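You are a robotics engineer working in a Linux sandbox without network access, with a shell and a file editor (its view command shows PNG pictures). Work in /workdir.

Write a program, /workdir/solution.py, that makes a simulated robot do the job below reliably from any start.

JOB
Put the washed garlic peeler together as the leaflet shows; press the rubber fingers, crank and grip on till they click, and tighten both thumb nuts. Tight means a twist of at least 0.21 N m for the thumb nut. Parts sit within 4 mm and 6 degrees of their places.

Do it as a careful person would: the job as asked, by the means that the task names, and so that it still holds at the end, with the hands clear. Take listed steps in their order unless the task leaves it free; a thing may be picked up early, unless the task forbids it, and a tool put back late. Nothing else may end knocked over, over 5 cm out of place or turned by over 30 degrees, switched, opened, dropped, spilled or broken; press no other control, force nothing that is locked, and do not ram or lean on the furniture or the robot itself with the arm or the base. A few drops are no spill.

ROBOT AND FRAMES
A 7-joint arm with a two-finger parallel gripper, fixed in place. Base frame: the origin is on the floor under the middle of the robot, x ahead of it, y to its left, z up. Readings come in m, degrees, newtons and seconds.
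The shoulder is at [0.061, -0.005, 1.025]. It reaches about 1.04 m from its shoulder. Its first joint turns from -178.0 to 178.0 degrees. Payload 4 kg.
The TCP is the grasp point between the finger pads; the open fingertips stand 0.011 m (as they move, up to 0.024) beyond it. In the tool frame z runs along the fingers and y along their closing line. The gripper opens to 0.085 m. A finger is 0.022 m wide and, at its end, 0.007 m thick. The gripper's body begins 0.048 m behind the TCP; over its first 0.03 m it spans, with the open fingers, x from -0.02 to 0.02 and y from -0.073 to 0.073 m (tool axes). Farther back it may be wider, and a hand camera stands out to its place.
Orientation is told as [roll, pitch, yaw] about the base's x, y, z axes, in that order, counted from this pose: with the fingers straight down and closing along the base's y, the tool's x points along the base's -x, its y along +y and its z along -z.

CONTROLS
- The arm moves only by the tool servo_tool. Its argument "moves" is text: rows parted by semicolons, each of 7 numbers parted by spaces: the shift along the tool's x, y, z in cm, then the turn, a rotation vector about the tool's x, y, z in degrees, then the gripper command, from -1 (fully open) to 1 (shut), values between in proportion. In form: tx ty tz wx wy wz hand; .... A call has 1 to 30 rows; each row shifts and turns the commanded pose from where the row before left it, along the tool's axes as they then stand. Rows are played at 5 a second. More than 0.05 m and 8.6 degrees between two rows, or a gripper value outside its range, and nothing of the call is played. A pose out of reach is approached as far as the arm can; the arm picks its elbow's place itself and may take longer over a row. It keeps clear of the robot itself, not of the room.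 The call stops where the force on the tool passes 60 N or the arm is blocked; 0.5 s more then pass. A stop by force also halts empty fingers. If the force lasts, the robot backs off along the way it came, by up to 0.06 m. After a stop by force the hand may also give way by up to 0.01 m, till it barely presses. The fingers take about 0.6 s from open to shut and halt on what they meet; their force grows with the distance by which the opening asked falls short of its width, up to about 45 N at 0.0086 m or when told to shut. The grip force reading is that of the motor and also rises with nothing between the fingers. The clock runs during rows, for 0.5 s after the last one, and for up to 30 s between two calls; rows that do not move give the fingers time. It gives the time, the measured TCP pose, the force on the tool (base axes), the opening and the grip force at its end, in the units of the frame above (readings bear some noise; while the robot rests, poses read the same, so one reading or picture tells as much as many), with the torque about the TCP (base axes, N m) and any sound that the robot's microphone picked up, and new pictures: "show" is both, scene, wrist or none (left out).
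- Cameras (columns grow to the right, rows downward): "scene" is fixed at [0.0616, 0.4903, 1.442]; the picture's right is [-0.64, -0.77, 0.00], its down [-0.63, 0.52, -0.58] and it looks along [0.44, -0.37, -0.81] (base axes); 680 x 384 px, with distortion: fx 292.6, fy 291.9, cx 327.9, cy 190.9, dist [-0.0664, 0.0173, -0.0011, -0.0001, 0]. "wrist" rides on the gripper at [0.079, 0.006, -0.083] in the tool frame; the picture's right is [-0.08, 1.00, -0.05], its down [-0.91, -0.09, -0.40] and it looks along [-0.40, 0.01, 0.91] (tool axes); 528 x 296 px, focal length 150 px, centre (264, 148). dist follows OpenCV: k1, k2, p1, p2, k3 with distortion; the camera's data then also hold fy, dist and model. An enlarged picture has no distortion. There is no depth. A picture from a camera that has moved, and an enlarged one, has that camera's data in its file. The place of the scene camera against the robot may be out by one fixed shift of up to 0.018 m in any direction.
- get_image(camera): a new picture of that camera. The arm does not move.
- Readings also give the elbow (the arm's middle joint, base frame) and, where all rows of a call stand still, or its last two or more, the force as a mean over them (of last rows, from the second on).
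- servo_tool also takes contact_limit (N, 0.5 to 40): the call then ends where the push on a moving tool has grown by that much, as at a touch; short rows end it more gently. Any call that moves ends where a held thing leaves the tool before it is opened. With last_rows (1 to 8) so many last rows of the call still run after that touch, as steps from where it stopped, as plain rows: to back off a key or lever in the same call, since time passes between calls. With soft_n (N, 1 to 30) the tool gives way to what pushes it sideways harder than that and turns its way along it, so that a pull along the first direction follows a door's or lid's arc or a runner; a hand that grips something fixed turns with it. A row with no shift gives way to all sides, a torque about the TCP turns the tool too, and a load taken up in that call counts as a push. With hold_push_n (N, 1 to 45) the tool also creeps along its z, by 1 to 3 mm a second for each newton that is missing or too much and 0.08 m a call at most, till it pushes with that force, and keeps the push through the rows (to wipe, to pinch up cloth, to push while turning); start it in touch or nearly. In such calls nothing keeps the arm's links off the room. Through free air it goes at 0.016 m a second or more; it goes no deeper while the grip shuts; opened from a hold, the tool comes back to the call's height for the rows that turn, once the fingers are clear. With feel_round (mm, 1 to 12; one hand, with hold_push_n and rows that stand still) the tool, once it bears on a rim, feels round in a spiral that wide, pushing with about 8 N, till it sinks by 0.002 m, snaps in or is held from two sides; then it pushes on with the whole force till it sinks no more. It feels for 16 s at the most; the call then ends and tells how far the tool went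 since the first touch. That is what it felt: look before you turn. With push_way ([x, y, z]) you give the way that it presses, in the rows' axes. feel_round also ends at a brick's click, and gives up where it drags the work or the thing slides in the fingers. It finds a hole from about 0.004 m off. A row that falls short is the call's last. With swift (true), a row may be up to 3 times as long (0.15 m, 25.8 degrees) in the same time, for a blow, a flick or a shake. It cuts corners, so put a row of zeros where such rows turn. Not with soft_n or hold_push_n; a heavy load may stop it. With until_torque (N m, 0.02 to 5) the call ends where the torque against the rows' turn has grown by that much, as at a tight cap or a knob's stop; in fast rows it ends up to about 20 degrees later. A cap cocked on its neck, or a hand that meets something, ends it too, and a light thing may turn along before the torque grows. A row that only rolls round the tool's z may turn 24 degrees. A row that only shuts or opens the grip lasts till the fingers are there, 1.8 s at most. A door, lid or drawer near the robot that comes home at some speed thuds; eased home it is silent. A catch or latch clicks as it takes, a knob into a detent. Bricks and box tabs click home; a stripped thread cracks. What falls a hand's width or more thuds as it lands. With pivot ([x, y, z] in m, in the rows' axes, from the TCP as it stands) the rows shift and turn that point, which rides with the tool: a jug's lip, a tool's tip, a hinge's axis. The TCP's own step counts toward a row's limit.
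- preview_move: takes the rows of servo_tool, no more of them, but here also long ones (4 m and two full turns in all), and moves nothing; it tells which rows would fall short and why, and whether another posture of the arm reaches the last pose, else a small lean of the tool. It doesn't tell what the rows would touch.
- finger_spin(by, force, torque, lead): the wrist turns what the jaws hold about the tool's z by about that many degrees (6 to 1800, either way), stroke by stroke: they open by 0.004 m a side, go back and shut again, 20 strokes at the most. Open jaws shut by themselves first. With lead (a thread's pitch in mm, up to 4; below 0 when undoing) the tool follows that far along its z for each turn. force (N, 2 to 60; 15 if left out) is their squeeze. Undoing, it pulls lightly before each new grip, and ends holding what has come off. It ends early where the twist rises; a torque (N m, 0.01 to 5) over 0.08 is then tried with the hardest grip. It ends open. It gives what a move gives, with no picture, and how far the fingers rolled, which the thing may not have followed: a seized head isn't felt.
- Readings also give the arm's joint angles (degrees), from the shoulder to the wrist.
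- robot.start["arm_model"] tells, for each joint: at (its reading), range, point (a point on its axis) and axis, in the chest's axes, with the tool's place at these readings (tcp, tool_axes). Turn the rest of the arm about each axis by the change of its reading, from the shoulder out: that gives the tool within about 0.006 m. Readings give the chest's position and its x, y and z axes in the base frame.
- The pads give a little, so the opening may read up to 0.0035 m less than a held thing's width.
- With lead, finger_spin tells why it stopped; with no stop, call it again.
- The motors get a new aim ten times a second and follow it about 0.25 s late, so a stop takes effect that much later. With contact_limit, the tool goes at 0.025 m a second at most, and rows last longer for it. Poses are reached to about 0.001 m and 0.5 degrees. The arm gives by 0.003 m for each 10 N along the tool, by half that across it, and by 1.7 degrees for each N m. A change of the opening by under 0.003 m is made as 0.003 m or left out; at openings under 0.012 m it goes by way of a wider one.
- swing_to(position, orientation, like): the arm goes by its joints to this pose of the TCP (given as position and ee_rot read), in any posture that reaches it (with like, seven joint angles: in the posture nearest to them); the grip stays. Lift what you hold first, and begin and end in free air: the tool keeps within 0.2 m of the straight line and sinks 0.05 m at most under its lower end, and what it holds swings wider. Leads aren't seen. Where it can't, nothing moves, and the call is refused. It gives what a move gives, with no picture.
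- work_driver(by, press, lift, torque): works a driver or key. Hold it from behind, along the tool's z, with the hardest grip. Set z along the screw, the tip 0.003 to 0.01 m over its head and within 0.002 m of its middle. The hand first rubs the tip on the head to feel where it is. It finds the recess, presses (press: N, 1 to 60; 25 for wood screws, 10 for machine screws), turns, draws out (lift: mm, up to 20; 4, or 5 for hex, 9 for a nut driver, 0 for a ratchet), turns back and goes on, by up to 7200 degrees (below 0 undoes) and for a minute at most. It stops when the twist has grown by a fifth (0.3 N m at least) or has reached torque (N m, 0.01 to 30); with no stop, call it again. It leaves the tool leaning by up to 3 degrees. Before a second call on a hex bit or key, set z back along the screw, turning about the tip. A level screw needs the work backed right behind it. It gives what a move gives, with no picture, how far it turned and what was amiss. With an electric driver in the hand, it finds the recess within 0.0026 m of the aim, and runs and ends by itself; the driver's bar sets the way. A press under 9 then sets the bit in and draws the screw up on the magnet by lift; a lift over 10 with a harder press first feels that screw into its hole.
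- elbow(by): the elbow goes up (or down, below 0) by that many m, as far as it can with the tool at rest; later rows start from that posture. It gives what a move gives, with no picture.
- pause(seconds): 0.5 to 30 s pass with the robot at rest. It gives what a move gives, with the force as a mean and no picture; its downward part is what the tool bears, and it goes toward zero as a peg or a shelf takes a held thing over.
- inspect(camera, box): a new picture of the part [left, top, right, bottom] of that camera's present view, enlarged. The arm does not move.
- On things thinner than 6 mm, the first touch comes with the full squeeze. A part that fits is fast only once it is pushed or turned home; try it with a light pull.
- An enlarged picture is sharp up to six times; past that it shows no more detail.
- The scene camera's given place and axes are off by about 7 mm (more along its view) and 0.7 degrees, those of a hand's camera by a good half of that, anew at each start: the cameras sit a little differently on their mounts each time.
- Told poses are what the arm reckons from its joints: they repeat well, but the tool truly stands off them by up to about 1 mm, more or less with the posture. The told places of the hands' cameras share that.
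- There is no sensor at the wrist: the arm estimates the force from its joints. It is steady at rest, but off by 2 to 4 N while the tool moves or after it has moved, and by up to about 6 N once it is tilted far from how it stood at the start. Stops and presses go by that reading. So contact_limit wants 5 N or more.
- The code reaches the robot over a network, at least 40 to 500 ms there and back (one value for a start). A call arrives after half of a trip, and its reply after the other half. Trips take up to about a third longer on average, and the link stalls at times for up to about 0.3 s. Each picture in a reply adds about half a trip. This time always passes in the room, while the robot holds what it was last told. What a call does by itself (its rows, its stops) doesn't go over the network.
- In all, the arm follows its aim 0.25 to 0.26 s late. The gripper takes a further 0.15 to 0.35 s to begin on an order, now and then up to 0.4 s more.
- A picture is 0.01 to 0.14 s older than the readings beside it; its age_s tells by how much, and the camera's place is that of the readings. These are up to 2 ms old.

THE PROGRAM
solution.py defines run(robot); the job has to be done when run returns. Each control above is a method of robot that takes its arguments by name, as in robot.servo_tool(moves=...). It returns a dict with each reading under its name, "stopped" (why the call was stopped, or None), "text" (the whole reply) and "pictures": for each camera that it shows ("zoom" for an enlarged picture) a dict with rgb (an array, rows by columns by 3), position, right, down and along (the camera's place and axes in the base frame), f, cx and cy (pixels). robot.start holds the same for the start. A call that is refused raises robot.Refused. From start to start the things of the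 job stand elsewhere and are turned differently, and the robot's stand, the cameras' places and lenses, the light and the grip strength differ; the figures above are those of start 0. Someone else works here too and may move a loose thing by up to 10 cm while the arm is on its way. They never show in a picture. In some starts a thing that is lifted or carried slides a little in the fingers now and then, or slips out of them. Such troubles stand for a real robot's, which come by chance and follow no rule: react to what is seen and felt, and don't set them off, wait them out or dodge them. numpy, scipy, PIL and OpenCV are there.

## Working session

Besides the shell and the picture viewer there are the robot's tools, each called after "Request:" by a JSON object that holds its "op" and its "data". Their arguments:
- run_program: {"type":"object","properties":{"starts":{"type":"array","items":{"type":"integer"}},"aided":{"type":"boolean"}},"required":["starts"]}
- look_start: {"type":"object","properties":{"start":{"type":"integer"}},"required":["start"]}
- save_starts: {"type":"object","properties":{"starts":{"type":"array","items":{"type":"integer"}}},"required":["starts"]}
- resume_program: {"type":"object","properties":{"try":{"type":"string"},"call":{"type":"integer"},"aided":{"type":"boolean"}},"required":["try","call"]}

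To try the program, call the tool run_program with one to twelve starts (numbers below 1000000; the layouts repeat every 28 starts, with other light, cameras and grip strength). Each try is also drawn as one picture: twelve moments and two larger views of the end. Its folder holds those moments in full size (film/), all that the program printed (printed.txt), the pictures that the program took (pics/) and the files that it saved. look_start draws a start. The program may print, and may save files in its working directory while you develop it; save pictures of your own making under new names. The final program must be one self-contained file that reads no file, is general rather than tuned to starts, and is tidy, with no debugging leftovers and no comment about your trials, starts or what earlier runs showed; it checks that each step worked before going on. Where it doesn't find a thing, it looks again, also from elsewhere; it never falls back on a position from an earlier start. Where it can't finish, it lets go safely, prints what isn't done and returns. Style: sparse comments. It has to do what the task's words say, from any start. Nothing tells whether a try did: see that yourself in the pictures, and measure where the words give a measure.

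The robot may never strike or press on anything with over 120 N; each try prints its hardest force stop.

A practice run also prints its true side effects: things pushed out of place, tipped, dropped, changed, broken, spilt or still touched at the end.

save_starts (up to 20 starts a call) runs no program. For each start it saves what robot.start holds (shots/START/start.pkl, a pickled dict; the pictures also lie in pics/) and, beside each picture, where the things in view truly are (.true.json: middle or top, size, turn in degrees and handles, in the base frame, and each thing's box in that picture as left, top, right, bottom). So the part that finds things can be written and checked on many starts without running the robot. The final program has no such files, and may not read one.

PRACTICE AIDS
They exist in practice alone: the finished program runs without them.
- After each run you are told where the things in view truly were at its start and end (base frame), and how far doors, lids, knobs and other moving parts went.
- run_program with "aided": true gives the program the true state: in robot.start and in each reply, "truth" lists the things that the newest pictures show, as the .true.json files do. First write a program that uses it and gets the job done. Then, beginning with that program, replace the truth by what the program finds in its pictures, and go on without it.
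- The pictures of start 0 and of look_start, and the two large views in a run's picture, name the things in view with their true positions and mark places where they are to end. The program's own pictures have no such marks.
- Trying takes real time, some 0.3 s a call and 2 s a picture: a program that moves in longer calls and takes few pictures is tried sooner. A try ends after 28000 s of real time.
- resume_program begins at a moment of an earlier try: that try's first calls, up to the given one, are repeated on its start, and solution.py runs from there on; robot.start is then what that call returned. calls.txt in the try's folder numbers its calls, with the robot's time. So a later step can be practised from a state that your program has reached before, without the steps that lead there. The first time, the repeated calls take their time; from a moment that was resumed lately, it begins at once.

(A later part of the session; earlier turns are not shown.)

```bash
cd /workdir && diff -ru src_030 src
```

```text
diff -ru src_030/00_head.py src/00_head.py
--- src_030/00_head.py	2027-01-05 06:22:14.270740615 +0000
+++ src/00_head.py	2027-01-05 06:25:57.042422110 +0000
@@ -1,5 +1,6 @@
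 """Puts the garlic peeler together with a wrist camera and a two-finger gripper."""
 import re
+from contextlib import suppress
 from copy import copy
 from dataclasses import dataclass, replace
 from functools import cache
@@ -19,6 +20,10 @@
     """A step didn't go as it should."""
 
 
+class OutOfReach(Trouble):
+    """The arm can't get to a pose."""
+
+
 def turn(vector):
     """Rotation matrix of a rotation vector in degrees."""
     return cv2.Rodrigues(np.radians(np.asarray(vector, float)))[0]
diff -ru src_030/40_arm.py src/40_arm.py
--- src_030/40_arm.py	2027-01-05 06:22:14.270606925 +0000
+++ src/40_arm.py	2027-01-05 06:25:57.040862628 +0000
@@ -143,9 +143,9 @@
             poses.append(Pose(p + self.shoulder, axes))
         return poses
 
-    def glide(self, *stations):
+    def glide(self, *stations, step=0.048):
         """Goes through free air from station to station, leaning the tool where the arm needs that."""
-        poses = [self.eased(q) for a, b in pairwise([self.aim, *stations]) for q in line(a, b)]
+        poses = [self.eased(q) for a, b in pairwise([self.aim, *stations]) for q in line(a, b, step)]
         moves = [(a, b) for a, b in pairwise([self.aim, *poses]) if norm(a.p - b.p) > 1e-5 or not np.allclose(a.R, b.R)]
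         return self.follow([q for a, b in moves for q in line(a, b, 0.049)] + poses[-1:])
 
diff -ru src_030/50_eyes.py src/50_eyes.py
--- src_030/50_eyes.py	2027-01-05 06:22:14.270548275 +0000
+++ src/50_eyes.py	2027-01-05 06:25:57.040402177 +0000
@@ -30,6 +30,19 @@
     return np.sqrt(np.einsum("ijk,ijk->ij", out, out).min(0, initial=far ** 2))
 
 
+def roofed(boxes, tool, cloud):
+    """Whether one of the points is in the way when the boxes come straight down to this pose."""
+    for box in boxes:
+        reach = tool @ corners([box])
+        near = cloud[cloud[:, 2] > reach[:, 2].min()]
+        for k in 0, 1:
+            near = near[(near[:, k] > reach[:, k].min()) & (near[:, k] < reach[:, k].max())]
+        t = ((tool.inv @ near)[..., None] - box) / (tool.R[2][:, None] + 1e-9)
+        if np.any(t.max(2).min(1) > np.maximum(0, t.min(2).max(1))):
+            return True
+    return False
+
+
 @cache
 def jaws_kind(millimetres):
     boxes = hand_boxes(millimetres * MM)[:10] + [-1.2 * MM, 1.2 * MM]
diff -ru src_030/55_find.py src/55_find.py
--- src_030/55_find.py	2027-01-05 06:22:14.270578385 +0000
+++ src/55_find.py	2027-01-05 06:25:57.043855332 +0000
@@ -67,15 +67,15 @@
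 
 
 def attitudes(thing):
-    """Yields poses round the thing's middle that cover the ways in which it may have come to rest."""
-    kind = thing.kind
+    """Yields poses in the thing's place that cover the ways in which it may have come to rest."""
+    kind, bottom = thing.kind, thing.points[:, 2].min()
     step = 30 if kind.radius < BIG or kind.clear else 12
     for tilt in range(0, max(48, *kind.tips) + 1, step):
         count = 2 * round(170 / step * np.sin(np.radians(tilt))) or 1
         for side, half in product(np.linspace(0, 360, count, endpoint=False), range(1 + (kind.period == 360))):
             R = turn(Z * (thing.pose.yaw + 180 * half)) @ turn(level(side) * tilt)
             if not kind.period or R[:, 0] @ level(thing.pose.yaw + 180 * half) > 0.8:
-                yield Pose(thing.middle - R @ kind.middle, R)
+                yield kind.resting(R).moved(np.r_[thing.middle[:2], bottom])
 
 
 class Finder:
diff -ru src_030/60_bench.py src/60_bench.py
--- src_030/60_bench.py	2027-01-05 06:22:14.270659955 +0000
+++ src/60_bench.py	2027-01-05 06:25:57.044244113 +0000
@@ -2,7 +2,7 @@
 
 WORK_DEPTH = 0.283  # rough guess of the table's depth under the shoulder, good only for aiming the first pictures
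 LOOKOUT = 0.36
-SUSPECT, SEEN, PLAIN, CERTAIN = 0.2, 0.42, 0.56, 0.7
+SUSPECT, SEEN, PLAIN, CERTAIN = 0.12, 0.42, 0.56, 0.7
 
 
 class Bench:
@@ -12,7 +12,7 @@
         self.robot, self.arm = robot, Arm(robot)
         self.eyes = Eyes(robot, self.arm)
         self.table = self.arm.shoulder[2] - WORK_DEPTH
-        self.loose, self.built, self.boards, self.mistakes = [], [], [], []
+        self.loose, self.built, self.boards, self.mistakes, self.due = [], [], [], [], []
         self.held = None
 
     def others(self, *things):
@@ -49,18 +49,22 @@
             stop = arm.glide(*arm.crossing(goal, height))
             arm.lift_elbow()
             if not stop and arm.pose.p[2] > goal.p[2] + 2 * MM:
-                stop = arm.glide(goal)
+                stop = arm.glide(goal, step=0.02)
             if stop != "out of reach":
                 break
         if stop and "left the tool" not in stop:
             arm.retrace(way)
         if stop:
-            raise Trouble(f"the arm was stopped on its way: {stop}")
+            raise (OutOfReach if stop == "out of reach" else Trouble)(f"the arm was stopped on its way: {stop}")
 
     def lookout(self, bearing, radius, lean=0, height=LOOKOUT):
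         bearing = np.clip(bearing, -FARTHEST_LEFT, FARTHEST_LEFT + 12)
         place = np.r_[(self.arm.shoulder + level(bearing) * radius)[:2], self.table + height]
-        self.travel(Pose(place, turn(Z * bearing) @ turn(-Y * lean) @ pointing_down(0)))
+        tool, cloud = Pose(place, turn(Z * bearing) @ turn(-Y * lean) @ pointing_down(0)), self.cloud()
+        while roofed(hand_boxes(WIDEST) + [-0.02, 0.02], self.arm.eased(tool), cloud):
+            tool = tool.moved(Z * 0.02)
+        with suppress(OutOfReach):
+            self.travel(tool)
 
     def tour(self, bearing, spread=1.0):
         """Stops at places from which the whole table is seen."""
@@ -116,17 +120,20 @@
         self.collect(views, self.whole_table())
 
     def suspects(self, views, area, least, every_way=True, decks=()):
-        """Yields what may be missing parts on that area of the table or on the decks, the likeliest first."""
+        """Yields what may be missing parts on that area of the table, on the decks or on their seat; the likeliest first."""
         def worth(thing):
             taken = self.loose + [t for t in self.built if t.kind.radius < SMALL and t.middle[2] > thing.points[:, 2].min()]
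             doubts = sum(1 + 9 * (t.kind is thing.kind or t.kind.radius < SMALL) for t in taken if overlap(t, thing))
             doubts += sum(t.kind is thing.kind and overlap(t, thing) for t in self.mistakes)
             return thing.score * 0.5 ** doubts * (0.17 < norm((thing.middle - self.arm.shoulder)[:2]) < 1)
 
-        missing, found = self.missing(), []
+        missing, others, found = self.missing(), self.others(), []
         raised = [(ring(t.middle, t.kind.radius), t.pose.p[2] + t.kind.deck) for t in decks if t.kind.deck]
         for area, z in [(area, self.table), *raised] if missing else ():
-            found += self.finder.candidates(views, missing, area, z, self.others(), every_way, on_table=z == self.table)
+            found += self.finder.candidates(views, missing, area, z, others, every_way, on_table=z == self.table)
+        found += [self.finder.settle(views, t, others, 4 * MM, on_table=False) for t in self.due if decks and t.kind in missing]
+        for thing in found if decks else ():
+            thing.score *= thing.score > least and openness(views, thing, others) ** 2
         while found and worth(thing := max(found, key=worth)) > least:
             found = [t for t in found if not (t.kind is thing.kind and overlap(t, thing))]
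             if thing.kind in self.missing():
diff -ru src_030/70_plan.py src/70_plan.py
--- src_030/70_plan.py	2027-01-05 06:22:14.270455745 +0000
+++ src/70_plan.py	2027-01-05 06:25:57.042989361 +0000
@@ -7,11 +7,18 @@
 
 @dataclass
 class Grasp:
-    """A tool pose, the width between the jaws there, the thing's pose in the tool frame, and the jaws' extra opening."""
+    """A tool pose, the width between the jaws there, and the thing's pose in the tool frame.
+
+    The jaws are opened wider by `slack`; they come down from above and go the last `run_in` along the fingers."""
     tool: Pose
     width: float
     hold: Pose
     slack: float = SLACK
+    run_in: float = 0
+
+    @property
+    def entry(self):
+        return self.tool.moved(-self.tool.axis * self.run_in)
 
 
 def pad_reach(R, way, width):
@@ -68,6 +75,24 @@
     return lying_grasps(thing) if thing.lying else standing_grasps(thing)
 
 
+def makeshift_grasps(thing):
+    """The usual grasps and, for a small tipped thing, any across it; also with the pads' edges, and from aslant."""
+    options = list(grasps(thing))
+    for (pitch, cost), yaw in product(PITCHES.items(), range(0, 360, 20)) if thing.lying and thing.kind.radius < SMALL else ():
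+        R = pointing_down(yaw) @ turn(Y * pitch)
+        across = (thing.points - thing.middle) @ R[:, 1]
+        tool = pads_over(foot_of(thing) + R[:, 1] * (across.max() + across.min()) / 2, R, np.ptp(across))
+        options.append((cost + 6, Grasp(tool, np.ptp(across), tool.inv @ thing.pose)))
+    for (cost, grasp), share, run_in in product(options, (0, 0.5, -0.5, 1, -1), (0, 0.045)):
+        way = cross(Z, grasp.tool.R[:, 1])
+        reach = thing.kind.height / 2 + 3 * MM if abs(way @ thing.pose.axis) > 0.7 else 7 * MM
+        pads = grasp.tool @ (Z * (fingertip(grasp.width) - 7 * MM))
+        tool = grasp.tool.moved(way * ((thing.middle - pads) @ way + share * reach))
+        if not run_in or tool.tilt < 155:
+            yield (cost + 2 * abs(share) + 3 * bool(run_in),
+                   Grasp(tool, grasp.width, tool.inv @ grasp.tool @ grasp.hold, SLACK / 3, run_in))
+
+
 def passes(cloud, a, b, within):
     """Whether the line from a to b comes that near to any of the points."""
     points, way = cloud[cloud[:, 2] > min(a[2], b[2]) - within] - a, b - a
@@ -83,21 +108,35 @@
         again = sum(norm(tool.p - q.p) < 0.03 and norm(turn_of(tool.R.T @ q.R)) < 20 for q in self.failed)
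         return 3 * strain ** 2 + 4 * again if strain < 1 else np.inf
 
-    def crowding(self, tool, width, cloud):
+    def room(self, tool, width, cloud, from_above=True):
+        """How far each part of the hand stays from the points, or None if it can't get there."""
         boxes = hand_boxes(width)
         boxes[:2, 2, 1] -= 2.5 * MM
         if min(lowest(boxes[:6], tool) + MM, lowest(boxes[6:], tool) - 8 * MM) < self.bench.table:
-            return np.inf
+            return None
         if passes(cloud, self.arm.shoulder, self.arm.shoulder + self.arm.wrist(tool), 0.06):
-            return np.inf
+            return None
         room = gaps(boxes, tool, cloud)
-        wanted = np.where(np.arange(len(room)) < 6, 10, 20) * MM
-        if room.min() < 1.2 * MM:
+        return None if room.min() < 1.2 * MM or from_above and roofed(boxes + [-0.6 * MM, 0.6 * MM], tool, cloud) else room
+
+    def crowding(self, tool, width, cloud, from_above=True):
+        room = self.room(tool, width, cloud, from_above)
+        if room is None:
             return np.inf
+        wanted = np.where(np.arange(len(room)) < 6, 10, 20) * MM
         eye = tool @ self.bench.eyes.mount.p
         hidden = passes(cloud, eye, eye + 0.65 * (tool.p - eye), 0.016)
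         return 4 * np.sum(np.maximum(0, 1 - room / wanted) ** 2) + 3 * hidden
 
+    def access(self, grasp, cloud):
+        """The cost of getting the open jaws round a thing, where they can close on it alone."""
+        cost = self.crowding(grasp.tool, grasp.width + grasp.slack, cloud, from_above=not grasp.run_in)
+        if np.isfinite(cost):
+            ends = (grasp.tool, grasp.width + MM, False), (grasp.entry, grasp.width + grasp.slack, True)
+            if any(self.room(tool, width, cloud, above) is None for tool, width, above in ends[:1 + bool(grasp.run_in)]):
+                return np.inf
+        return cost
+
     def allows(self, tool, width):
         return np.isfinite(self.crowding(tool, width + 4 * MM, self.bench.cloud()))
 
@@ -126,7 +165,7 @@
                 break
             pads = grasp.tool @ (Z * fingertip(grasp.width))
             beyond = own[norm((own - pads)[:, :2]) > 0.04]
-            cost += self.crowding(grasp.tool, grasp.width + SLACK, np.r_[cloud, beyond])
+            cost += self.access(grasp, np.r_[cloud, beyond])
             if cost < best:
                 cost += self.destination(Thing(thing.kind, grasp.hold), grasp.width, goals, cloud, best - cost)[0]
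                 tried += 1
@@ -135,16 +174,12 @@
         return choice
 
     def pinch(self, thing):
-        """A makeshift grasp with the pads' edges, to get a thing out of a tight place, or None."""
+        """The best makeshift grasp that gets a thing out of a tight place, or None."""
         cloud, best, choice = self.bench.cloud(thing), np.inf, None
-        for (cost, grasp), share in product(grasps(thing), (0, 0.5, -0.5, 1, -1)):
-            way = cross(Z, grasp.tool.R[:, 1])
-            reach = thing.kind.height / 2 + 3 * MM if abs(way @ thing.pose.axis) > 0.7 else 7 * MM
-            pads = grasp.tool @ (Z * (fingertip(grasp.width) - 7 * MM))
-            tool = grasp.tool.moved(way * ((thing.middle - pads) @ way + share * reach))
-            cost += 2 * abs(share) + self.effort(tool)
-            if cost < best and (cost := cost + self.crowding(tool, grasp.width + SLACK / 3, cloud)) < best:
-                best, choice = cost, Grasp(tool, grasp.width, tool.inv @ grasp.tool @ grasp.hold, SLACK / 3)
+        options = [(cost + self.effort(grasp.tool), grasp) for cost, grasp in makeshift_grasps(thing)]
+        for cost, grasp in sorted(options, key=lambda option: option[0]):
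+            if cost < best and (cost := cost + self.access(grasp, cloud)) < best:
+                best, choice = cost, grasp
         return choice
 
     def table_goals(self, thing):
diff -ru src_030/80_job.py src/80_job.py
--- src_030/80_job.py	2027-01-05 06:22:14.270690075 +0000
+++ src/80_job.py	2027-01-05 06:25:57.044334023 +0000
@@ -8,9 +8,11 @@
 
     def __init__(self, bench):
         self.bench, self.arm, self.planner = bench, bench.arm, Planner(bench)
-        self.width, self.last_place, self.unfound = 0, self.arm.pose.p, set()
+        self.width, self.last_place, self.unfound, self.way_out = 0, self.arm.pose.p, set(), []
 
     def rise(self, by):
+        if self.way_out:
+            self.arm.go(self.way_out.pop(), 0.01)
         return self.arm.follow([self.arm.eased(q) for q in line(self.arm.aim, self.arm.aim.moved(Z * by), 0.02)])
 
     def hover(self, tool, height):
@@ -76,12 +78,12 @@
                 self.make_room(thing)
                 continue
             self.arm.opening, before = grasp.width + grasp.slack, replace(thing)
-            clear = thing.points[:, 2].max() + 0.015 - lowest(hand_boxes(grasp.width)[:2], grasp.tool)
-            self.hover(grasp.tool, clear)
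+            clear = max(0.01, thing.points[:, 2].max() + 0.015 - lowest(hand_boxes(grasp.width)[:2], grasp.entry))
+            self.hover(grasp.entry, clear)
             thing.sure = bench.examine(thing, least)
             motion = thing.pose @ before.pose.inv
             if thing.sure and norm(thing.middle - before.middle) < 5 * MM and norm(turn_of(motion.R)) < 10:
-                self.arm.go((motion @ grasp.tool).moved(Z * (clear - 0.01)))
+                self.arm.go((motion @ grasp.entry).moved(Z * (clear - 0.01)))
                 return replace(grasp, tool=motion @ grasp.tool)
         bench.loose.remove(thing)
         bench.mistakes.append(thing)
@@ -100,6 +102,7 @@
         bench, arm, name = self.bench, self.arm, thing.kind.name
         grasp = self.line_up_on(thing, goals)
         self.planner.failed.append(grasp.tool)
+        self.way_out = [grasp.entry] * bool(grasp.run_in)
         self.lower(grasp.tool)
         if norm(arm.pose.p - grasp.tool.p) > 2.5 * MM:
             raise Trouble(f"the jaws don't get down round the {name}")
@@ -285,6 +288,7 @@
     def install(self, seat):
         """Brings a part to its seat, by way of the table where it has to be stood up or taken anew."""
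         bench, hand, thing = self.bench, self.hand, None
+        bench.due = [Thing(bench.kinds[seat.name], upright(self.place_of(seat), bench.part(seat.parent).pose.yaw))]
         for _ in range(6):
             if not bench.held:
                 hand.fetch(thing or hand.approach(bench.kinds[seat.name]), self.seat_goals(seat))
```

```bash
cd /workdir && cat src/00_head.py src/10_solids.py src/20_parts.py
```

```text
"""Puts the garlic peeler together with a wrist camera and a two-finger gripper."""
import re
from contextlib import suppress
from copy import copy
from dataclasses import dataclass, replace
from functools import cache
from itertools import pairwise, product

import cv2
import numpy as np
from scipy import ndimage
from scipy.spatial import cKDTree
from scipy.spatial.transform import Rotation

X, Y, Z = np.eye(3)
MM = 1e-3


class Trouble(Exception):
    """A step didn't go as it should."""


class OutOfReach(Trouble):
    """The arm can't get to a pose."""


def turn(vector):
    """Rotation matrix of a rotation vector in degrees."""
    return cv2.Rodrigues(np.radians(np.asarray(vector, float)))[0]


def turn_of(matrix):
    return Rotation.from_matrix(matrix).as_rotvec(degrees=True)


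def norm(v):
    return np.linalg.norm(v, axis=-1)


def unit(v):
    return v / np.maximum(norm(v), 1e-12)[..., None]


def cross(a, b):
    (ax, ay, az), (bx, by, bz) = np.transpose(a), np.transpose(b)
    return np.array([ay * bz - az * by, az * bx - ax * bz, ax * by - ay * bx]).T


def heading(v):
    return np.degrees(np.arctan2(v[1], v[0]))


def level(angle):
    a = np.radians(angle)
    return np.stack([np.cos(a), np.sin(a), np.zeros_like(a)], -1)


def wrap(angle, period=360):
    return (angle + period / 2) % period - period / 2


def between(a, b):
    return np.degrees(np.arctan2(norm(cross(a, b)), np.sum(a * b, -1)))


def aligning(a, b):
    """The shortest rotation that takes direction a to direction b."""
    axis = cross(a, b)
    return turn(unit(axis if norm(axis) > 1e-9 else cross(a, [0.6, 0.8, 0.1])) * between(a, b))


@dataclass(frozen=True, eq=False)
class Pose:
    p: np.ndarray
    R: np.ndarray

    def __matmul__(self, other):
        if isinstance(other, Pose):
            return Pose(self.p + self.R @ other.p, self.R @ other.R)
        return np.asarray(other) @ self.R.T + self.p

    @property
    def inv(self):
        return Pose(-self.R.T @ self.p, self.R.T)

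    @property
    def axis(self):
        return self.R[:, 2]

    @property
    def yaw(self):
        return heading(self.R[:, 0])

    @property
    def tilt(self):
        return between(self.axis, Z)

    def moved(self, by):
        return Pose(self.p + by, self.R)


def upright(p, yaw=0.0):
    return Pose(np.asarray(p, float), turn(Z * yaw))


def about(point, angle, axis=Z):
    """The motion that turns things round an axis through a point."""
    return Pose(point, turn(axis * angle)) @ upright(-point)


# ---------------------------------------------------------------- solids

class Lathe:
    """A solid of revolution; its (radius, height) profile runs anticlockwise."""

    def __init__(self, profile, at=(0, 0), scale=1.0):
        self.profile = np.array(profile, float) * scale
        self.at = np.array([*at, 0.0]) * scale
        self.a, self.b = self.profile, np.roll(self.profile, -1, 0)
        along = unit(self.b - self.a)
        self.normals = np.c_[along[:, 1], -along[:, 0]]

    def edges(self, eye, step):
        """Yields points, tangents, outward normals, and whether the surface turns away there."""
        eye = eye - self.at
        for k, ((r, h), (r2, h2)) in enumerate(zip(self.a, self.b)):
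            before, after = self.normals[k - 1], self.normals[k]
            if r > 0:
                out = level(np.linspace(0, 360, max(16, int(6.3 * r / step)), endpoint=False))
                points = out * r + Z * h
                faces = [np.sum((out * n[0] + Z * n[1]) * (eye - points), 1) > 0 for n in (before, after)]
                rim = faces[0] ^ faces[1]
                keep = rim | (faces[0] & (before @ after < 0.5))
                mean = unit(before + after)
                yield ((points + self.at)[keep], cross(Z, out)[keep],
                       (out * mean[0] + Z * mean[1])[keep], rim[keep])
            if max(r, r2) > 0 and abs(after[0]) > 0.05:
                cos = (r + (h - eye[2]) * after[1] / after[0]) / max(norm(eye[:2]), 1e-9)
                count = max(1, round(np.hypot(r2 - r, h2 - h) * norm(unit(eye)[:2]) / step))
                t = (np.arange(count)[:, None] + 0.5) / count
                for side in (-1, 1) if abs(cos) < 1 else ():
                    out = level(heading(eye) + side * np.degrees(np.arccos(cos)))
                    slant = out * (r2 - r) + Z * (h2 - h)
                    yield (self.at + out * r + Z * h + t * slant, np.tile(unit(slant), (count, 1)),
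                           np.tile(out * after[0] + Z * after[1], (count, 1)), np.ones(count, bool))

    def crossings(self, points, ways):
        """Whether each line meets the solid on the way from its point, and behind that point."""
        p, d = (points - self.at)[:, None], ways[:, None]
        (r, h), (dr, dh) = self.a.T, (self.b - self.a).T
        u, v = r * dh + dr * (p[..., 2] - h), dr * d[..., 2]
        a = dh ** 2 * np.sum(d[..., :2] ** 2, -1) - v ** 2
        b = dh ** 2 * np.sum(d[..., :2] * p[..., :2], -1) - u * v
        c = dh ** 2 * np.sum(p[..., :2] ** 2, -1) - u ** 2
        with np.errstate(all="ignore"):
            root = np.sqrt(np.where(dh == 0, 0, b * b - a * c))
            t = np.stack([-b - root, -b + root]) / a
            radius = np.hypot(p[..., 0] + t * d[..., 0], p[..., 1] + t * d[..., 1])
            share = np.where(dh == 0, (radius - r) / dr, (p[..., 2] + t * d[..., 2] - h) / dh)
        hit = (share >= 0) & (share <= 1)
        return (hit & (t > 0) & (t < 1)).any((0, 2)), (hit & (t < 0)).any((0, 2))

    def surface(self, step):
        rings = [ring for a, b in zip(self.a, self.b) for ring in spread(a, b, step)]
        return self.at + np.concatenate(
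            [level(np.linspace(0, 360, 4 * int(1.6 * r / step) + 4, endpoint=False)) * r + Z * h for r, h in rings])


class Prism:
    """A convex outline, anticlockwise, drawn out from one height to another."""

    def __init__(self, outline, low, high, holes=(), scale=1.0):
        self.a = np.c_[np.array(outline, float), np.zeros(len(outline))] * scale
        self.low, self.high = low * scale, high * scale
        self.holes = np.array(holes, float).reshape(-1, 3) * scale
        sides = np.roll(self.a, -1, 0) - self.a
        self.along, self.marks = unit(sides), np.r_[0, np.cumsum(norm(sides))]
        self.normals = cross(self.along, Z)

    def edges(self, eye, step):
        run = np.arange(step / 2, self.marks[-1], step)
        k = np.searchsorted(self.marks, run) - 1
        outline = self.a[k] + self.along[k] * (run - self.marks[k])[:, None]
        facing = np.sum(self.normals * (eye - self.a), 1) > 0
        for h, sign in (self.low, -1), (self.high, 1):
            cap = (eye[2] - h) * sign > 0
            keep = facing[k] | cap
            yield ((outline + Z * h)[keep], self.along[k][keep],
                   unit(self.normals[k] + Z * sign)[keep], (facing[k] ^ cap)[keep])
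        heights = np.arange(self.low + step / 2, self.high, step)[:, None]
        for i in np.flatnonzero(facing ^ np.roll(facing, 1)):
            same = np.ones_like(heights)
            yield (self.a[i] + Z * heights, same * Z,
                   same * unit(self.normals[i] + self.normals[i - 1]), same[:, 0] > 0)
        for x, y, r in self.holes:
            out = level(np.linspace(0, 360, max(16, int(6.3 * r / step)), endpoint=False))
            yield out * r + [x, y, self.high], cross(Z, out), unit(Z - out), np.zeros(len(out), bool)

    def crossings(self, points, ways):
        normals = np.r_[self.normals, [Z, -Z]]
        offsets = np.r_[np.sum(self.normals * self.a, 1), self.high, -self.low]
        slope = ways @ normals.T + 1e-12
        t = (offsets - points @ normals.T) / slope
        enter, leave = np.where(slope < 0, t, -np.inf).max(1), np.where(slope > 0, t, np.inf).min(1)
        return (enter < leave) & (leave > 0) & (enter < 1), (enter < leave) & (enter < 0)

    def surface(self, step):
        outline = np.concatenate([spread(a, b, step) for a, b in zip(self.a, np.roll(self.a, -1, 0))])
        face = grid(outline.min(0), outline.max(0), step).reshape(-1, 3)
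        face = np.r_[outline, face[np.all(face @ self.normals.T < np.sum(self.normals * self.a, 1), 1)]]
        return np.concatenate([face + Z * self.high, *(outline + z for z in spread(Z * self.low, Z * self.high, step))])


def rectangle(x0, x1, y0, y1):
    return [(x0, y0), (x1, y0), (x1, y1), (x0, y1)]


def ring(point, radius):
    return point + level(np.arange(0, 360, 30.0)) * radius


def spread(a, b, step):
    return np.linspace(a, b, int(np.linalg.norm(b - a) / step) + 1, endpoint=False)


def grid(low, high, step, z=0.0):
    x, y = np.meshgrid(np.arange(low[0], high[0], step), np.arange(low[1], high[1], step))
    return np.dstack([x, y, np.full_like(x, z)])



# ---------------------------------------------------------------- the parts

# Colours are logarithms: brightness, red over green, blue over yellow; then how far each may stray.
WOOD = (4.55, 0.26, -0.56), (0.6, 0.07, 0.2)
GREEN = (4.3, -0.4, -0.03), (0.5, 0.2, 0.25)
STEEL = (4.8, 0.06, -0.11), (0.8, 0.08, 0.15)
CREAM = (5.1, 0.07, -0.15), (0.4, 0.08, 0.15)
PAPER = (4.9, 0.07, -0.12), (0.6, 0.1, 0.15)
YELLOW = (4.65, 0.25, -1.2), (0.45, 0.12, 0.35)
BRASS = (4.25, 0.28, -1.05), (0.55, 0.13, 0.35)
RED = (4.2, 1.1, -0.7), (0.5, 0.35, 0.5)
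BLUE = (4.25, -0.6, 0.77), (0.55, 0.35, 0.4)
BLACK = (3.8, 0.07, -0.1), (0.4, 0.1, 0.18)
BROWN = (4.0, 0.4, -0.5), (0.35, 0.14, 0.22)

# Measures in mm of a full-size peeler.
PLATE, PLATE_EDGE = rectangle(-99.6, 99.6, -69.65, 69.65), 12.4
RODS = [(84, 0), (-84, 0)]
PEGS = [tuple(level(a)[:2] * 38) for a in range(0, 360, 60)]
TUBE, CRANK_PIN = (0, -40), (58, 0)


@dataclass(eq=False)
class Kind:
    """A sort of part. The jaws span `width` at `handle`, which is also as low as the pads may go.

    It looks the same after a turn by `period`, can rest tipped by `tips`, and bears things at the height `deck`."""
    name: str
    colour: tuple
    solids: list
    handle: np.ndarray = None
    width: float = 0
    count: int = 1
    period: int = 0
    tips: tuple = (0,)
    deck: float = 0
    clear: bool = False

    def __post_init__(self):
        self.points = np.concatenate([s.surface(4 * MM) for s in self.solids])
        low, high = self.points.min(0), self.points.max(0)
        self.middle, self.height = (low + high) / 2, high[2]
        self.radius = norm((self.points - self.middle)[:, :2]).max()

    def resting(self, R):
        """Its pose when it rests on the level in this attitude, with its middle over the origin."""
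        return Pose(-np.r_[(R @ self.middle)[:2], (self.points @ R[2]).min()], R)


def make_kinds(scale):
    def lathe(*profile, at=(0, 0)):
        return Lathe(profile, at, scale)

    def pin(r, low, high, taper, at=(0, 0)):
        return lathe((0, low), (r, low), (r, high - 1.8), (r - taper, high), (0, high), at=at)

    def at(height, place=(0, 0)):
        return np.array([*place, height]) * scale

    circle = level(np.arange(0, 360, 7.5))[:, :2]
    ears = cv2.convexHull(np.float32(np.r_[circle * 66, circle * 14 + RODS[0], circle * 14 + RODS[1]]))[:, 0]
    small = (0, 90, 180)
    kinds = [
        Kind("base", GREEN, [Prism(PLATE, 0, PLATE_EDGE, scale=scale), pin(4, 14, 62, 1.25),
                             *(pin(4, 14, 115.3, 1, rod) for rod in RODS)], period=180, deck=14 * scale),
        Kind("pan", STEEL, [lathe((4.55, 0), (66.5, 0), (66.5, 22), (64.3, 22), (64.3, 3), (9, 3), (9, 12), (4.55, 12))],
             at(4.7), 18 * scale, deck=3 * scale),
        Kind("collar", YELLOW, [lathe((4.55, 0), (11, 0), (11, 12), (5.5, 12), (4.55, 11))],
             at(2.2), 22 * scale, tips=(0, 90)),
        Kind("rotor", CREAM, [lathe((0, 0), (56, 0), (56, 4), (11, 4), (11, 40), (8.5, 43), (6, 43), (6, 95.7),
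                                    (3.8, 95.7), (3.8, 104.8), (2.6, 106.7), (0, 106.7)),
                              *(pin(3.5, 4, 13, 0.7, peg) for peg in PEGS)],
             at(55), 12 * scale, period=60, deck=4 * scale),
        Kind("finger", BLUE, [lathe((0, 10), (3.5, 10), (3.5, 1), (4.8, 0), (7.9, 0), (7.9, 11.4), (7.45, 13), (7.45, 26.6), (5, 30), (0, 30))],
             at(9), 16 * scale, count=6, tips=(90, 0, 180)),
        Kind("drum", STEEL, [lathe((59, 0), (62.2, 0), (62.2, 75), (59, 75))], at(61, (0, 60.6)), 3.2 * scale,
             tips=(0, 90), clear=True),
        Kind("lid", CREAM, [Prism(ears, 0, 6, [(0, 0, 9.3), *((*rod, 4.65) for rod in RODS)], scale),
                            lathe((13.8, 6), (17.75, 6), (17.75, 24), (13.8, 24), at=TUBE)],
             at(8, TUBE), 35.5 * scale, period=360, deck=6 * scale),
        Kind("bush", BRASS, [lathe((6.6, 0), (8.5, 0), (8.5, 6), (13, 6), (13, 17), (6.6, 17))],
             at(8), 26 * scale, tips=small),
        Kind("stopper", RED, [lathe((0, 0), (12.5, 0), (13.5, 1.5), (13.5, 11.7), (17, 11.7), (17, 22), (15, 24), (0, 24))],
             at(13.5), 34 * scale, tips=small),
        Kind("nut", BLACK, [lathe((4.25, 0), (8, 0), (8, 3), (13.65, 3), (13.65, 14), (4.25, 14))],
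             at(4), 27.8 * scale, count=2, tips=small),
        Kind("crank", STEEL, [lathe((0, 0), (11, 0), (11, 18.2), (9, 20), (0, 20)),
                              Prism(rectangle(0, 58, -6.8, 6.8), 0, 5.7, scale=scale),
                              lathe((0, 0), (11, 0), (11, 6.4), (0, 6.4), at=CRANK_PIN), pin(3.75, 6.4, 17.2, 1, CRANK_PIN)],
             at(7), 22 * scale, period=360, tips=small),
        Kind("grip", BROWN, [lathe((0, 0), (9, 0), (9, 11.5), (13, 18.3), (13, 30), (8, 35), (0, 35))],
             at(14), 26 * scale, tips=(90, 0, 180)),
    ]
    return {kind.name: kind for kind in kinds}


def leaflet_kind(width):
    return Kind("leaflet", PAPER, [Prism(rectangle(-width / 2, width / 2, 0, 0.715 * width), -2 * MM, 0)])


@dataclass(eq=False)
class Thing:
    kind: Kind
    pose: Pose
    score: float = 0
    tries: int = 0
    sure: bool = False

    @property
    def middle(self):
        return self.pose @ self.kind.middle

    @property
    def points(self):
        return self.pose @ self.kind.points

    @property
    def lying(self):
        return 45 < self.pose.tilt < 135

    def carried(self, motion):
        return replace(self, pose=motion @ self.pose)

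    def turned(self, angle):
        return self.carried(about(self.middle, angle))

    def upended(self):
        return self.carried(about(self.middle, 180, X))


def carried(things, motion):
    return [thing.carried(motion) for thing in things]
```

```bash
cd /workdir && cat src/30_view.py src/40_arm.py
```

```text
# ---------------------------------------------------------------- pictures

def tones_of(rgb):
    return cv2.transform(rgb, np.array([[1 / 3, 1 / 3, 1 / 3, 15], [1.5, -1.5, 0, 0], [-0.6, -0.6, 1.2, 0]]))


def hues_of(rgb):
    return np.log(rgb + 8) @ np.float32([[1 / 3, 1, -0.5], [1 / 3, -1, -0.5], [1 / 3, 0, 1]])


def edge_field(tones, floor):
    """Per pixel, the edge's direction as a doubled angle; its length nears 1 on a plain edge."""
    dy, dx = np.gradient(tones, axis=(0, 1)) / tones[..., :1]
    xx, yy, xy = (np.einsum("ijk,ijk->ij", a, b) for a, b in [(dx, dx), (dy, dy), (dx, dy)])
    floor = max(4 * np.median((xx + yy)[::4, ::4]), floor ** 2)
    return np.dstack([xx - yy, 2 * xy]) / (xx + yy + np.float32(floor))[..., None]


class View:
    """A picture with its camera."""

    def __init__(self, picture, mount_error=None):
        axes = np.c_[picture["right"], picture["down"], picture["along"]]
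        self.told = Pose(np.array(picture["position"], float), Rotation.from_matrix(axes).as_matrix())
        self.camera = self.told @ mount_error if mount_error else self.told
        self.rgb = cv2.GaussianBlur(np.float32(picture["rgb"]), (0, 0), 0.7)
        self.tones = tones_of(self.rgb)
        self.f, self.centre = picture["f"], np.array([picture["cx"], picture["cy"]]) - 0.5
        self.size = np.array(self.rgb.shape[1::-1])
        self.tool, self.width, self.hand, self.fields = None, None, [], {}

    def edge_field(self, blur):
        if blur not in self.fields:
            self.fields[blur] = edge_field(cv2.GaussianBlur(self.tones, (0, 0), blur), 0.02 / blur)
        return self.fields[blur]

    def project(self, points, camera=None):
        q = (camera or self.camera).inv @ points
        return self.centre + self.f * q[..., :2] / np.maximum(q[..., 2:], 1e-4)

    def rays(self, pixels):
        q = (np.asarray(pixels) - self.centre) / self.f
        return np.concatenate([q, np.ones_like(q[..., :1])], -1) @ self.camera.R.T

    def on_plane(self, pixels, z):
        rays = self.rays(pixels)
        return self.camera.p + rays * ((z - self.camera.p[2]) / np.minimum(rays[..., 2:], -1e-3))

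    def shows(self, pixels, margin=3):
        return np.all((pixels >= margin) & (pixels < self.size - 1 - margin), -1)

    def sees(self, points, things=()):
        """Which points are in the picture, and hidden neither by the hand nor by one of the things."""
        seen, ways = self.shows(self.project(points)), self.camera.p - points
        for thing in [*things, *self.hand]:
            near = norm(cross(thing.middle - points, unit(ways))) < np.hypot(thing.kind.radius, thing.kind.height / 2)
            for solid in thing.kind.solids if near.any() and not thing.kind.clear else ():
                near &= seen
                seen[near] = ~solid.crossings(thing.pose.inv @ points[near], ways[near] @ thing.pose.R)[0]
        return seen

    def pixel_size(self, point):
        return max((self.camera.inv @ point)[2], 0.03) / self.f

    def from_above(self, corner, cell, shape):
        """The picture laid flat on a level grid, and where it covers that grid."""
        lens = np.array([[self.f, 0, self.centre[0]], [0, self.f, self.centre[1]], Z])
        warp = lens @ self.camera.R.T @ np.c_[X * cell, Y * cell, corner - self.camera.p]
        flags = cv2.INTER_LINEAR | cv2.WARP_INVERSE_MAP
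        inner = np.pad(np.ones(self.size[::-1] - 4, np.float32), 2)
        return (cv2.warpPerspective(self.rgb, warp, shape[::-1], flags=flags, borderMode=cv2.BORDER_REPLICATE),
                cv2.warpPerspective(inner, warp, shape[::-1], flags=flags))

    def sample(self, image, pixels):
        pixels = np.asarray(pixels, np.float32)
        return cv2.remap(image, pixels[..., 0], pixels[..., 1], cv2.INTER_LINEAR, borderMode=cv2.BORDER_REPLICATE)


@dataclass
class Contour:
    """The visible edges of a shape: points in its own frame, their pixels and outward normals."""
    points: np.ndarray
    pixels: np.ndarray
    normals: np.ndarray
    outer: np.ndarray

    def __getitem__(self, keep):
        return Contour(self.points[keep], self.pixels[keep], self.normals[keep], self.outer[keep])

    def __len__(self):
        return len(self.points)

    def lonely(self, gap=3.5):
        """Which points have no second edge running close beside them."""
        pairs = cKDTree(self.pixels).query_pairs(gap + 0.5, output_type="ndarray")
        (a, b), (m, n) = self.pixels[pairs.T], self.normals[pairs.T]
        across = abs(np.sum((a - b) * m, 1))
        beside = (across > 0.8) & (norm(a - b) ** 2 - across ** 2 < 4) & (abs(np.sum(m * n, 1)) > 0.9)
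        return ~np.isin(np.arange(len(self)), pairs[beside])


def contour(view, solids, pose, blockers=(), spacing=3.0):
    eye = pose.inv @ view.camera.p
    step = spacing * view.pixel_size(pose.p)
    points, tangents, normals, rim = (
        np.concatenate(c) for c in zip(*(e for s in solids for e in s.edges(eye, step))))
    pixels = view.project(pose @ points)
    lifted = points + normals * 0.12 * MM
    seen, ways = view.shows(pixels), eye - lifted
    for solid in solids:
        ahead, behind = solid.crossings(lifted, ways)
        seen &= ~ahead
        rim &= ~behind & ~ahead
    if blockers is not None:
        seen[seen] = view.sees(pose @ (lifted + unit(ways) * 0.5 * MM)[seen], blockers)
    along = unit(view.project(pose @ (points + tangents * 1e-5)) - pixels)
    across = np.c_[along[:, 1], -along[:, 0]]
    across[np.sum(across * (view.project(pose @ lifted) - pixels), 1) < 0] *= -1
    return Contour(points, pixels, across, rim)[seen]


def outline(view, things, blockers=()):
    """The plain edges of some things, with their points in the base frame."""
    parts = []
    for thing in things:
        others = [other for other in [*things, *blockers] if other is not thing]
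        line = contour(view, thing.kind.solids, thing.pose, others)
        parts.append((thing.pose @ line.points, line.pixels, line.normals, line.outer))
    line = Contour(*map(np.concatenate, zip(*parts)))
    return line[line.outer | line.lonely()]


def agreement(view, line, shifts, blur):
    """How well the picture's edges run along the contour, for each shift of it and each point."""
    nx, ny = line.normals.T
    field = view.sample(view.edge_field(blur), line.pixels + shifts[:, None])
    return field[..., 0] * (nx * nx - ny * ny) + field[..., 1] * 2 * nx * ny


def best_shift(view, line, reach):
    stride = 1 + int(reach / 14)
    steps = np.arange(-(reach // stride), reach // stride + 1) * stride
    shifts = np.dstack(np.meshgrid(steps, steps)).reshape(-1, 2)
    scores = agreement(view, line[::1 + len(line) // 160], shifts, 0.4 + 0.6 * stride).mean(1)
    best = np.argmax(scores - 0.03 * norm(shifts) / reach)
    return shifts[best], scores[best]


def find_edges(view, line, reach):
    """For each contour point: how far out along its normal the likeliest edge lies, and how plain it is."""
    t = np.arange(-reach - 1.5, reach + 1.75, 0.5)
    side = np.c_[-line.normals[:, 1], line.normals[:, 0]][:, None]
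    grid = line.pixels[:, None] + line.normals[:, None] * t[:, None]
    tones = sum(view.sample(view.tones, grid + side * k) for k in (-1.3, 0, 1.3)) / 3
    slope = norm(ndimage.gaussian_filter1d(tones, 1.2, axis=1, order=1, mode="nearest"))
    slope *= 2 / tones[..., 0].mean(1, keepdims=True)
    left, mid, right, t = slope[:, 2:-4], slope[:, 3:-3], slope[:, 4:-2], t[3:-3]
    worth = np.where((mid >= left) & (mid > right), np.sqrt(mid), 0) * np.exp(-(t / reach) ** 2)
    rows, best = np.arange(len(mid)), worth.argmax(1)
    left, mid, right = left[rows, best], mid[rows, best], right[rows, best]
    offset = t[best] + 0.25 * np.clip((right - left) / np.maximum(2 * mid - left - right, 1e-9), -1, 1)
    return offset, np.clip((mid - 0.012) / 0.04, 0, 1) * (worth[rows, best] > 0)


def solve(misses, x, weights, width, prior):
    """A few robust Gauss-Newton steps; prior holds the weights that keep x near zero."""
    x = np.array(x, float)
    miss = misses(x)
    slopes = np.stack([(misses(x + e * 1e-3) - miss) / 1e-3 for e in np.eye(len(x))], 1)
    step = np.zeros_like(x)
    for _ in range(5):
        w = weights / (1 + ((miss + slopes @ step) / width) ** 2) ** 2
        step = -np.linalg.solve(slopes.T @ (slopes * w[:, None]) + np.diag(prior), slopes.T @ (w * miss) + prior * x)
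    return x + step


def fit(views, things, frame, play, slide=0.0, blockers=()):
    """The motion that lays the edges of the things, as one body, on those in the pictures.

    play: by how many mm and degrees they are likely to be off, along and about the frame's axes."""
    def motion_of(x):
        return frame @ Pose(x[:3] * MM, turn(x[3:])) @ frame.inv

    def misses(x):
        change = motion_of(x) @ motion.inv
        return np.concatenate([np.sum(line.normals * (view.project(change @ line.points) - found), 1)
                               for view, line, found, _ in seen])

    x = np.zeros(6)
    for stage, reach in enumerate([6, 4, 3, 2, 2] if slide else [3, 2]):
        seen, motion = [], motion_of(x)
        for view in views:
            size = view.pixel_size(frame.p)
            line = outline(view, [thing.carried(motion) for thing in things], blockers)
            if len(line) < 8:
                continue
            if stage == 0 and slide > 2 * size:
                line.pixels += best_shift(view, line, int(slide / size))[0]
            offset, weight = find_edges(view, line, np.clip(4 * MM / size, 2, reach))
            weight *= np.where(line.outer, 1, 0.5) * min(1, 150 / len(line))
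            seen.append((view, line, line.pixels + line.normals * offset[:, None], weight))
        if seen:
            x = solve(misses, x, np.concatenate([s[-1] for s in seen]), reach / 2, 1 / (np.square(play) + 1e-6))
    return motion_of(x)


# ---------------------------------------------------------------- the arm

WIDEST = 85 * MM
SHORTEST, MOST_BENT, MOST_SWIVEL = 0.29, 101, 50
MAST, FARTHEST_LEFT = (-0.106, 0.17), 106  # the robot's mast as seen from the shoulder, and the bearing that it leaves free


def fingertip(width):
    """How far the fingertips stand beyond the TCP at this opening."""
    half = width / MM / 2
    return (np.sqrt(57.15 ** 2 - (half - 4.9) ** 2) - 31.85 + 0.018 * half) * MM


def pointing_down(yaw):
    return turn(Z * yaw) @ np.diag([1.0, -1.0, -1.0])


def blend(a, b, share):
    return Pose(a.p + (b.p - a.p) * share, a.R @ turn(turn_of(a.R.T @ b.R) * share))


def line(a, b, step=0.048):
    count = int(max(norm(b.p - a.p) / step, norm(turn_of(a.R.T @ b.R)) / 8.5)) + 1
    return [blend(a, b, (k + 1) / count) for k in range(count)]


class Arm:
    def __init__(self, robot):
        self.robot, self.sounds = robot, ""
        model, start = robot.start["arm_model"], robot.start
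        chest = Pose(np.array(start["chest position"]), np.array(start["chest axes"]).T)
        joints, tcp = chest @ model["point"], chest @ model["tcp"]
        self.shoulder = np.r_[joints[0, :2], joints[1, 2]]
        self.upper, self.fore, self.hand = norm(np.diff([joints[1], joints[3], joints[5], tcp], axis=0))
        self.longest = self.upper + self.fore - 5 * MM
        self.read(start)
        self.aim, self.opening = self.pose, WIDEST
        self.first_pose = Pose(tcp, Rotation.from_matrix(chest.R @ np.array(model["tool_axes"]).T).as_matrix())

    def read(self, reply):
        rotation = Rotation.from_euler("xyz", reply["ee_rot"], degrees=True).as_matrix()
        self.pose = Pose(np.array(reply["position"]), rotation @ pointing_down(180))
        self.reply, self.width, self.joints = reply, reply["grip_width"], reply["joint angles"]
        self.force, self.elbow = np.array(reply["force"]), np.array(reply["elbow"])
        self.sounds += str(reply.get("heard", ""))
        return reply["stopped"] or ("out of reach" in reply["text"] and "out of reach")

    def command(self, control, **arguments):
        """Runs a control that moves the tool by itself; tells why it stopped, if it did."""
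        stop = self.read(getattr(self.robot, control)(**arguments))
        self.aim = self.pose
        return stop

    def rows(self, poses):
        grip = np.clip(1 - 2 * self.opening / WIDEST, -1, 1)
        steps = [a.inv @ b for a, b in zip([self.aim, *poses], poses)]
        return "; ".join(" ".join(f"{v:.4f}" for v in [*s.p * 100, *turn_of(s.R), grip]) for s in steps)

    def follow(self, poses, **options):
        for first in range(0, len(poses), 30):
            part = poses[first:first + 30]
            stop = self.command("servo_tool", moves=self.rows(part), **options)
            if stop:
                return stop
            if norm(self.pose.p - part[-1].p) < 1.5 * MM:
                self.aim = blend(part[-1], self.pose, 0.3)
        return None

    def go(self, goal, step=0.048, **options):
        return self.follow(line(self.aim, goal, step), **options)

    def feel_to(self, goal, force=8, careful=0.0):
        """Goes till it touches: slowly over the first, careful stretch and over the last few millimetres."""
        length = norm(goal.p - self.aim.p) + 1e-9
        first = blend(self.aim, goal, min(1, careful / length))
        last = blend(self.aim, goal, min(1, max(careful, length - 5 * MM) / length))
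        poses = line(self.aim, first, 2 * MM) + line(first, last, 5 * MM) + line(last, goal, 2 * MM)
        return self.follow(poses, contact_limit=force)

    def grip(self, opening):
        self.opening = opening
        self.follow([self.aim])

    def bearing(self, point):
        return heading(point - self.shoulder)

    def wrist(self, pose):
        return pose.p - pose.axis * self.hand - self.shoulder

    def posture(self, pose):
        """With the elbow as high as the mast lets it be: the span to the wrist, its bend and roll, the elbow's swivel."""
        wrist = self.wrist(pose)
        span, along = norm(wrist), unit(wrist)
        corner = np.arccos(np.clip((span ** 2 + self.fore ** 2 - self.upper ** 2) / (2 * span * self.fore), -1, 1))
        for swivel in range(0, 75, 3):
            side = turn(along * swivel) @ unit(cross(Z, wrist))
            forearm = turn(side * np.degrees(corner)) @ along
            if min(heading(wrist), heading(wrist - forearm * self.fore)) < FARTHEST_LEFT:
                break
        roll = heading([pose.axis @ cross(side, forearm), pose.axis @ side])
        return span, between(forearm, pose.axis), abs(roll), swivel

    def strain(self, pose):
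        """Below 1 where the arm holds the pose clear of its joints' limits and of its own body."""
        span, bend, roll, swivel = self.posture(pose)
        awkward, wrist = min(0.7, max((35 - bend) / 35, (roll - 70) / 70)), self.wrist(pose)[:2]
        return max(awkward, swivel / MOST_SWIVEL, (span - self.longest + 0.055) / 0.055, (SHORTEST + 0.045 - span) / 0.045,
                   (bend - MOST_BENT + 15) / 15, (0.26 - norm(wrist)) / 0.08, (0.18 - norm(wrist - MAST)) / 0.07)

    def eased(self, pose):
        """The pose, leant as far as the arm needs to reach it."""
        out = level(self.bearing(pose.p))
        for _ in range(70):
            span, bend, _, swivel = self.posture(pose)
            if swivel > MOST_SWIVEL or norm(self.wrist(pose)[:2] - MAST) < 0.11:
                axis = out
            elif span < SHORTEST:
                axis = cross(Z, out)
            elif span > self.longest or bend > MOST_BENT:
                axis = cross(out, Z)
            else:
                break
            pose = Pose(pose.p, turn(axis) @ pose.R)
        return pose

    def attitude(self, pose):
        """The tool's lean and its spin, both counted from the arm's own bearing."""
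        axes = turn(-Z * self.bearing(pose.p)) @ pose.R
        lean = aligning(-Z, axes[:, 2])
        return np.r_[turn_of(lean), heading((lean.T @ axes)[:, 0])]

    def crossing(self, goal, height):
        """Poses from above the tool to above the goal, with the last joint kept off its stops."""
        first, last = self.attitude(self.aim), self.attitude(goal)
        first[3] = self.joints[6] + wrap(first[3] - self.joints[6])
        a, b = (np.r_[q.p[:2], max(q.p[2], height)] - self.shoulder for q in (self.aim, goal))
        swing = norm(last - first + [0, 0, 0, wrap(heading(b) - heading(a))])
        poses = []
        for t in np.linspace(0, 1, int(max(norm(b - a) / 0.042, swing / 7.5)) + 2):
            p, attitude = a + (b - a) * t, first + (last - first) * t
            p[:2] *= max(1, min(0.32, norm(a[:2]) * (1 - t) + norm(b[:2]) * t) / norm(p[:2]))
            axes = turn(Z * heading(p)) @ turn(attitude[:3]) @ pointing_down(attitude[3])
            poses.append(Pose(p + self.shoulder, axes))
        return poses

    def glide(self, *stations, step=0.048):
        """Goes through free air from station to station, leaning the tool where the arm needs that."""
        poses = [self.eased(q) for a, b in pairwise([self.aim, *stations]) for q in line(a, b, step)]
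        moves = [(a, b) for a, b in pairwise([self.aim, *poses]) if norm(a.p - b.p) > 1e-5 or not np.allclose(a.R, b.R)]
        return self.follow([q for a, b in moves for q in line(a, b, 0.049)] + poses[-1:])

    def retrace(self, stations):
        reached = np.argmin([norm(q.p - self.pose.p) + norm(turn_of(q.R.T @ self.pose.R)) / 200 for q in stations])
        self.glide(*stations[max(reached - 1, 0)::-1])

    def lift_elbow(self):
        """Wide turns of the tool swing the elbow out, where it comes near the work and the joints' limits."""
        along = unit(self.wrist(self.pose))
        if between(cross(along, self.elbow - self.shoulder), cross(along, Z)) > 20:
            self.command("elbow", by=0.4)

    def untangle(self, bearing, height):
        """Swings into the plain elbow-up posture if the arm has left it."""
        for radius in 0.5, 0.45, 0.54:
            _, pitch, twist, _, roll, bend, _ = self.joints
            if pitch > -15 and abs(twist) < 110 and abs(roll) < 130 and bend > 0:
                return
            home = Pose(np.r_[(self.shoulder + level(bearing) * radius)[:2], height], pointing_down(bearing))
            self.glide(*self.crossing(home, height), home)
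            try:
                self.command("swing_to", position=home.p.tolist(), orientation=[0, 0, float(wrap(bearing + 180))],
                             like=[float(bearing), 25, 0, 65, 0, 90, 0])
            except self.robot.Refused:
                continue
```

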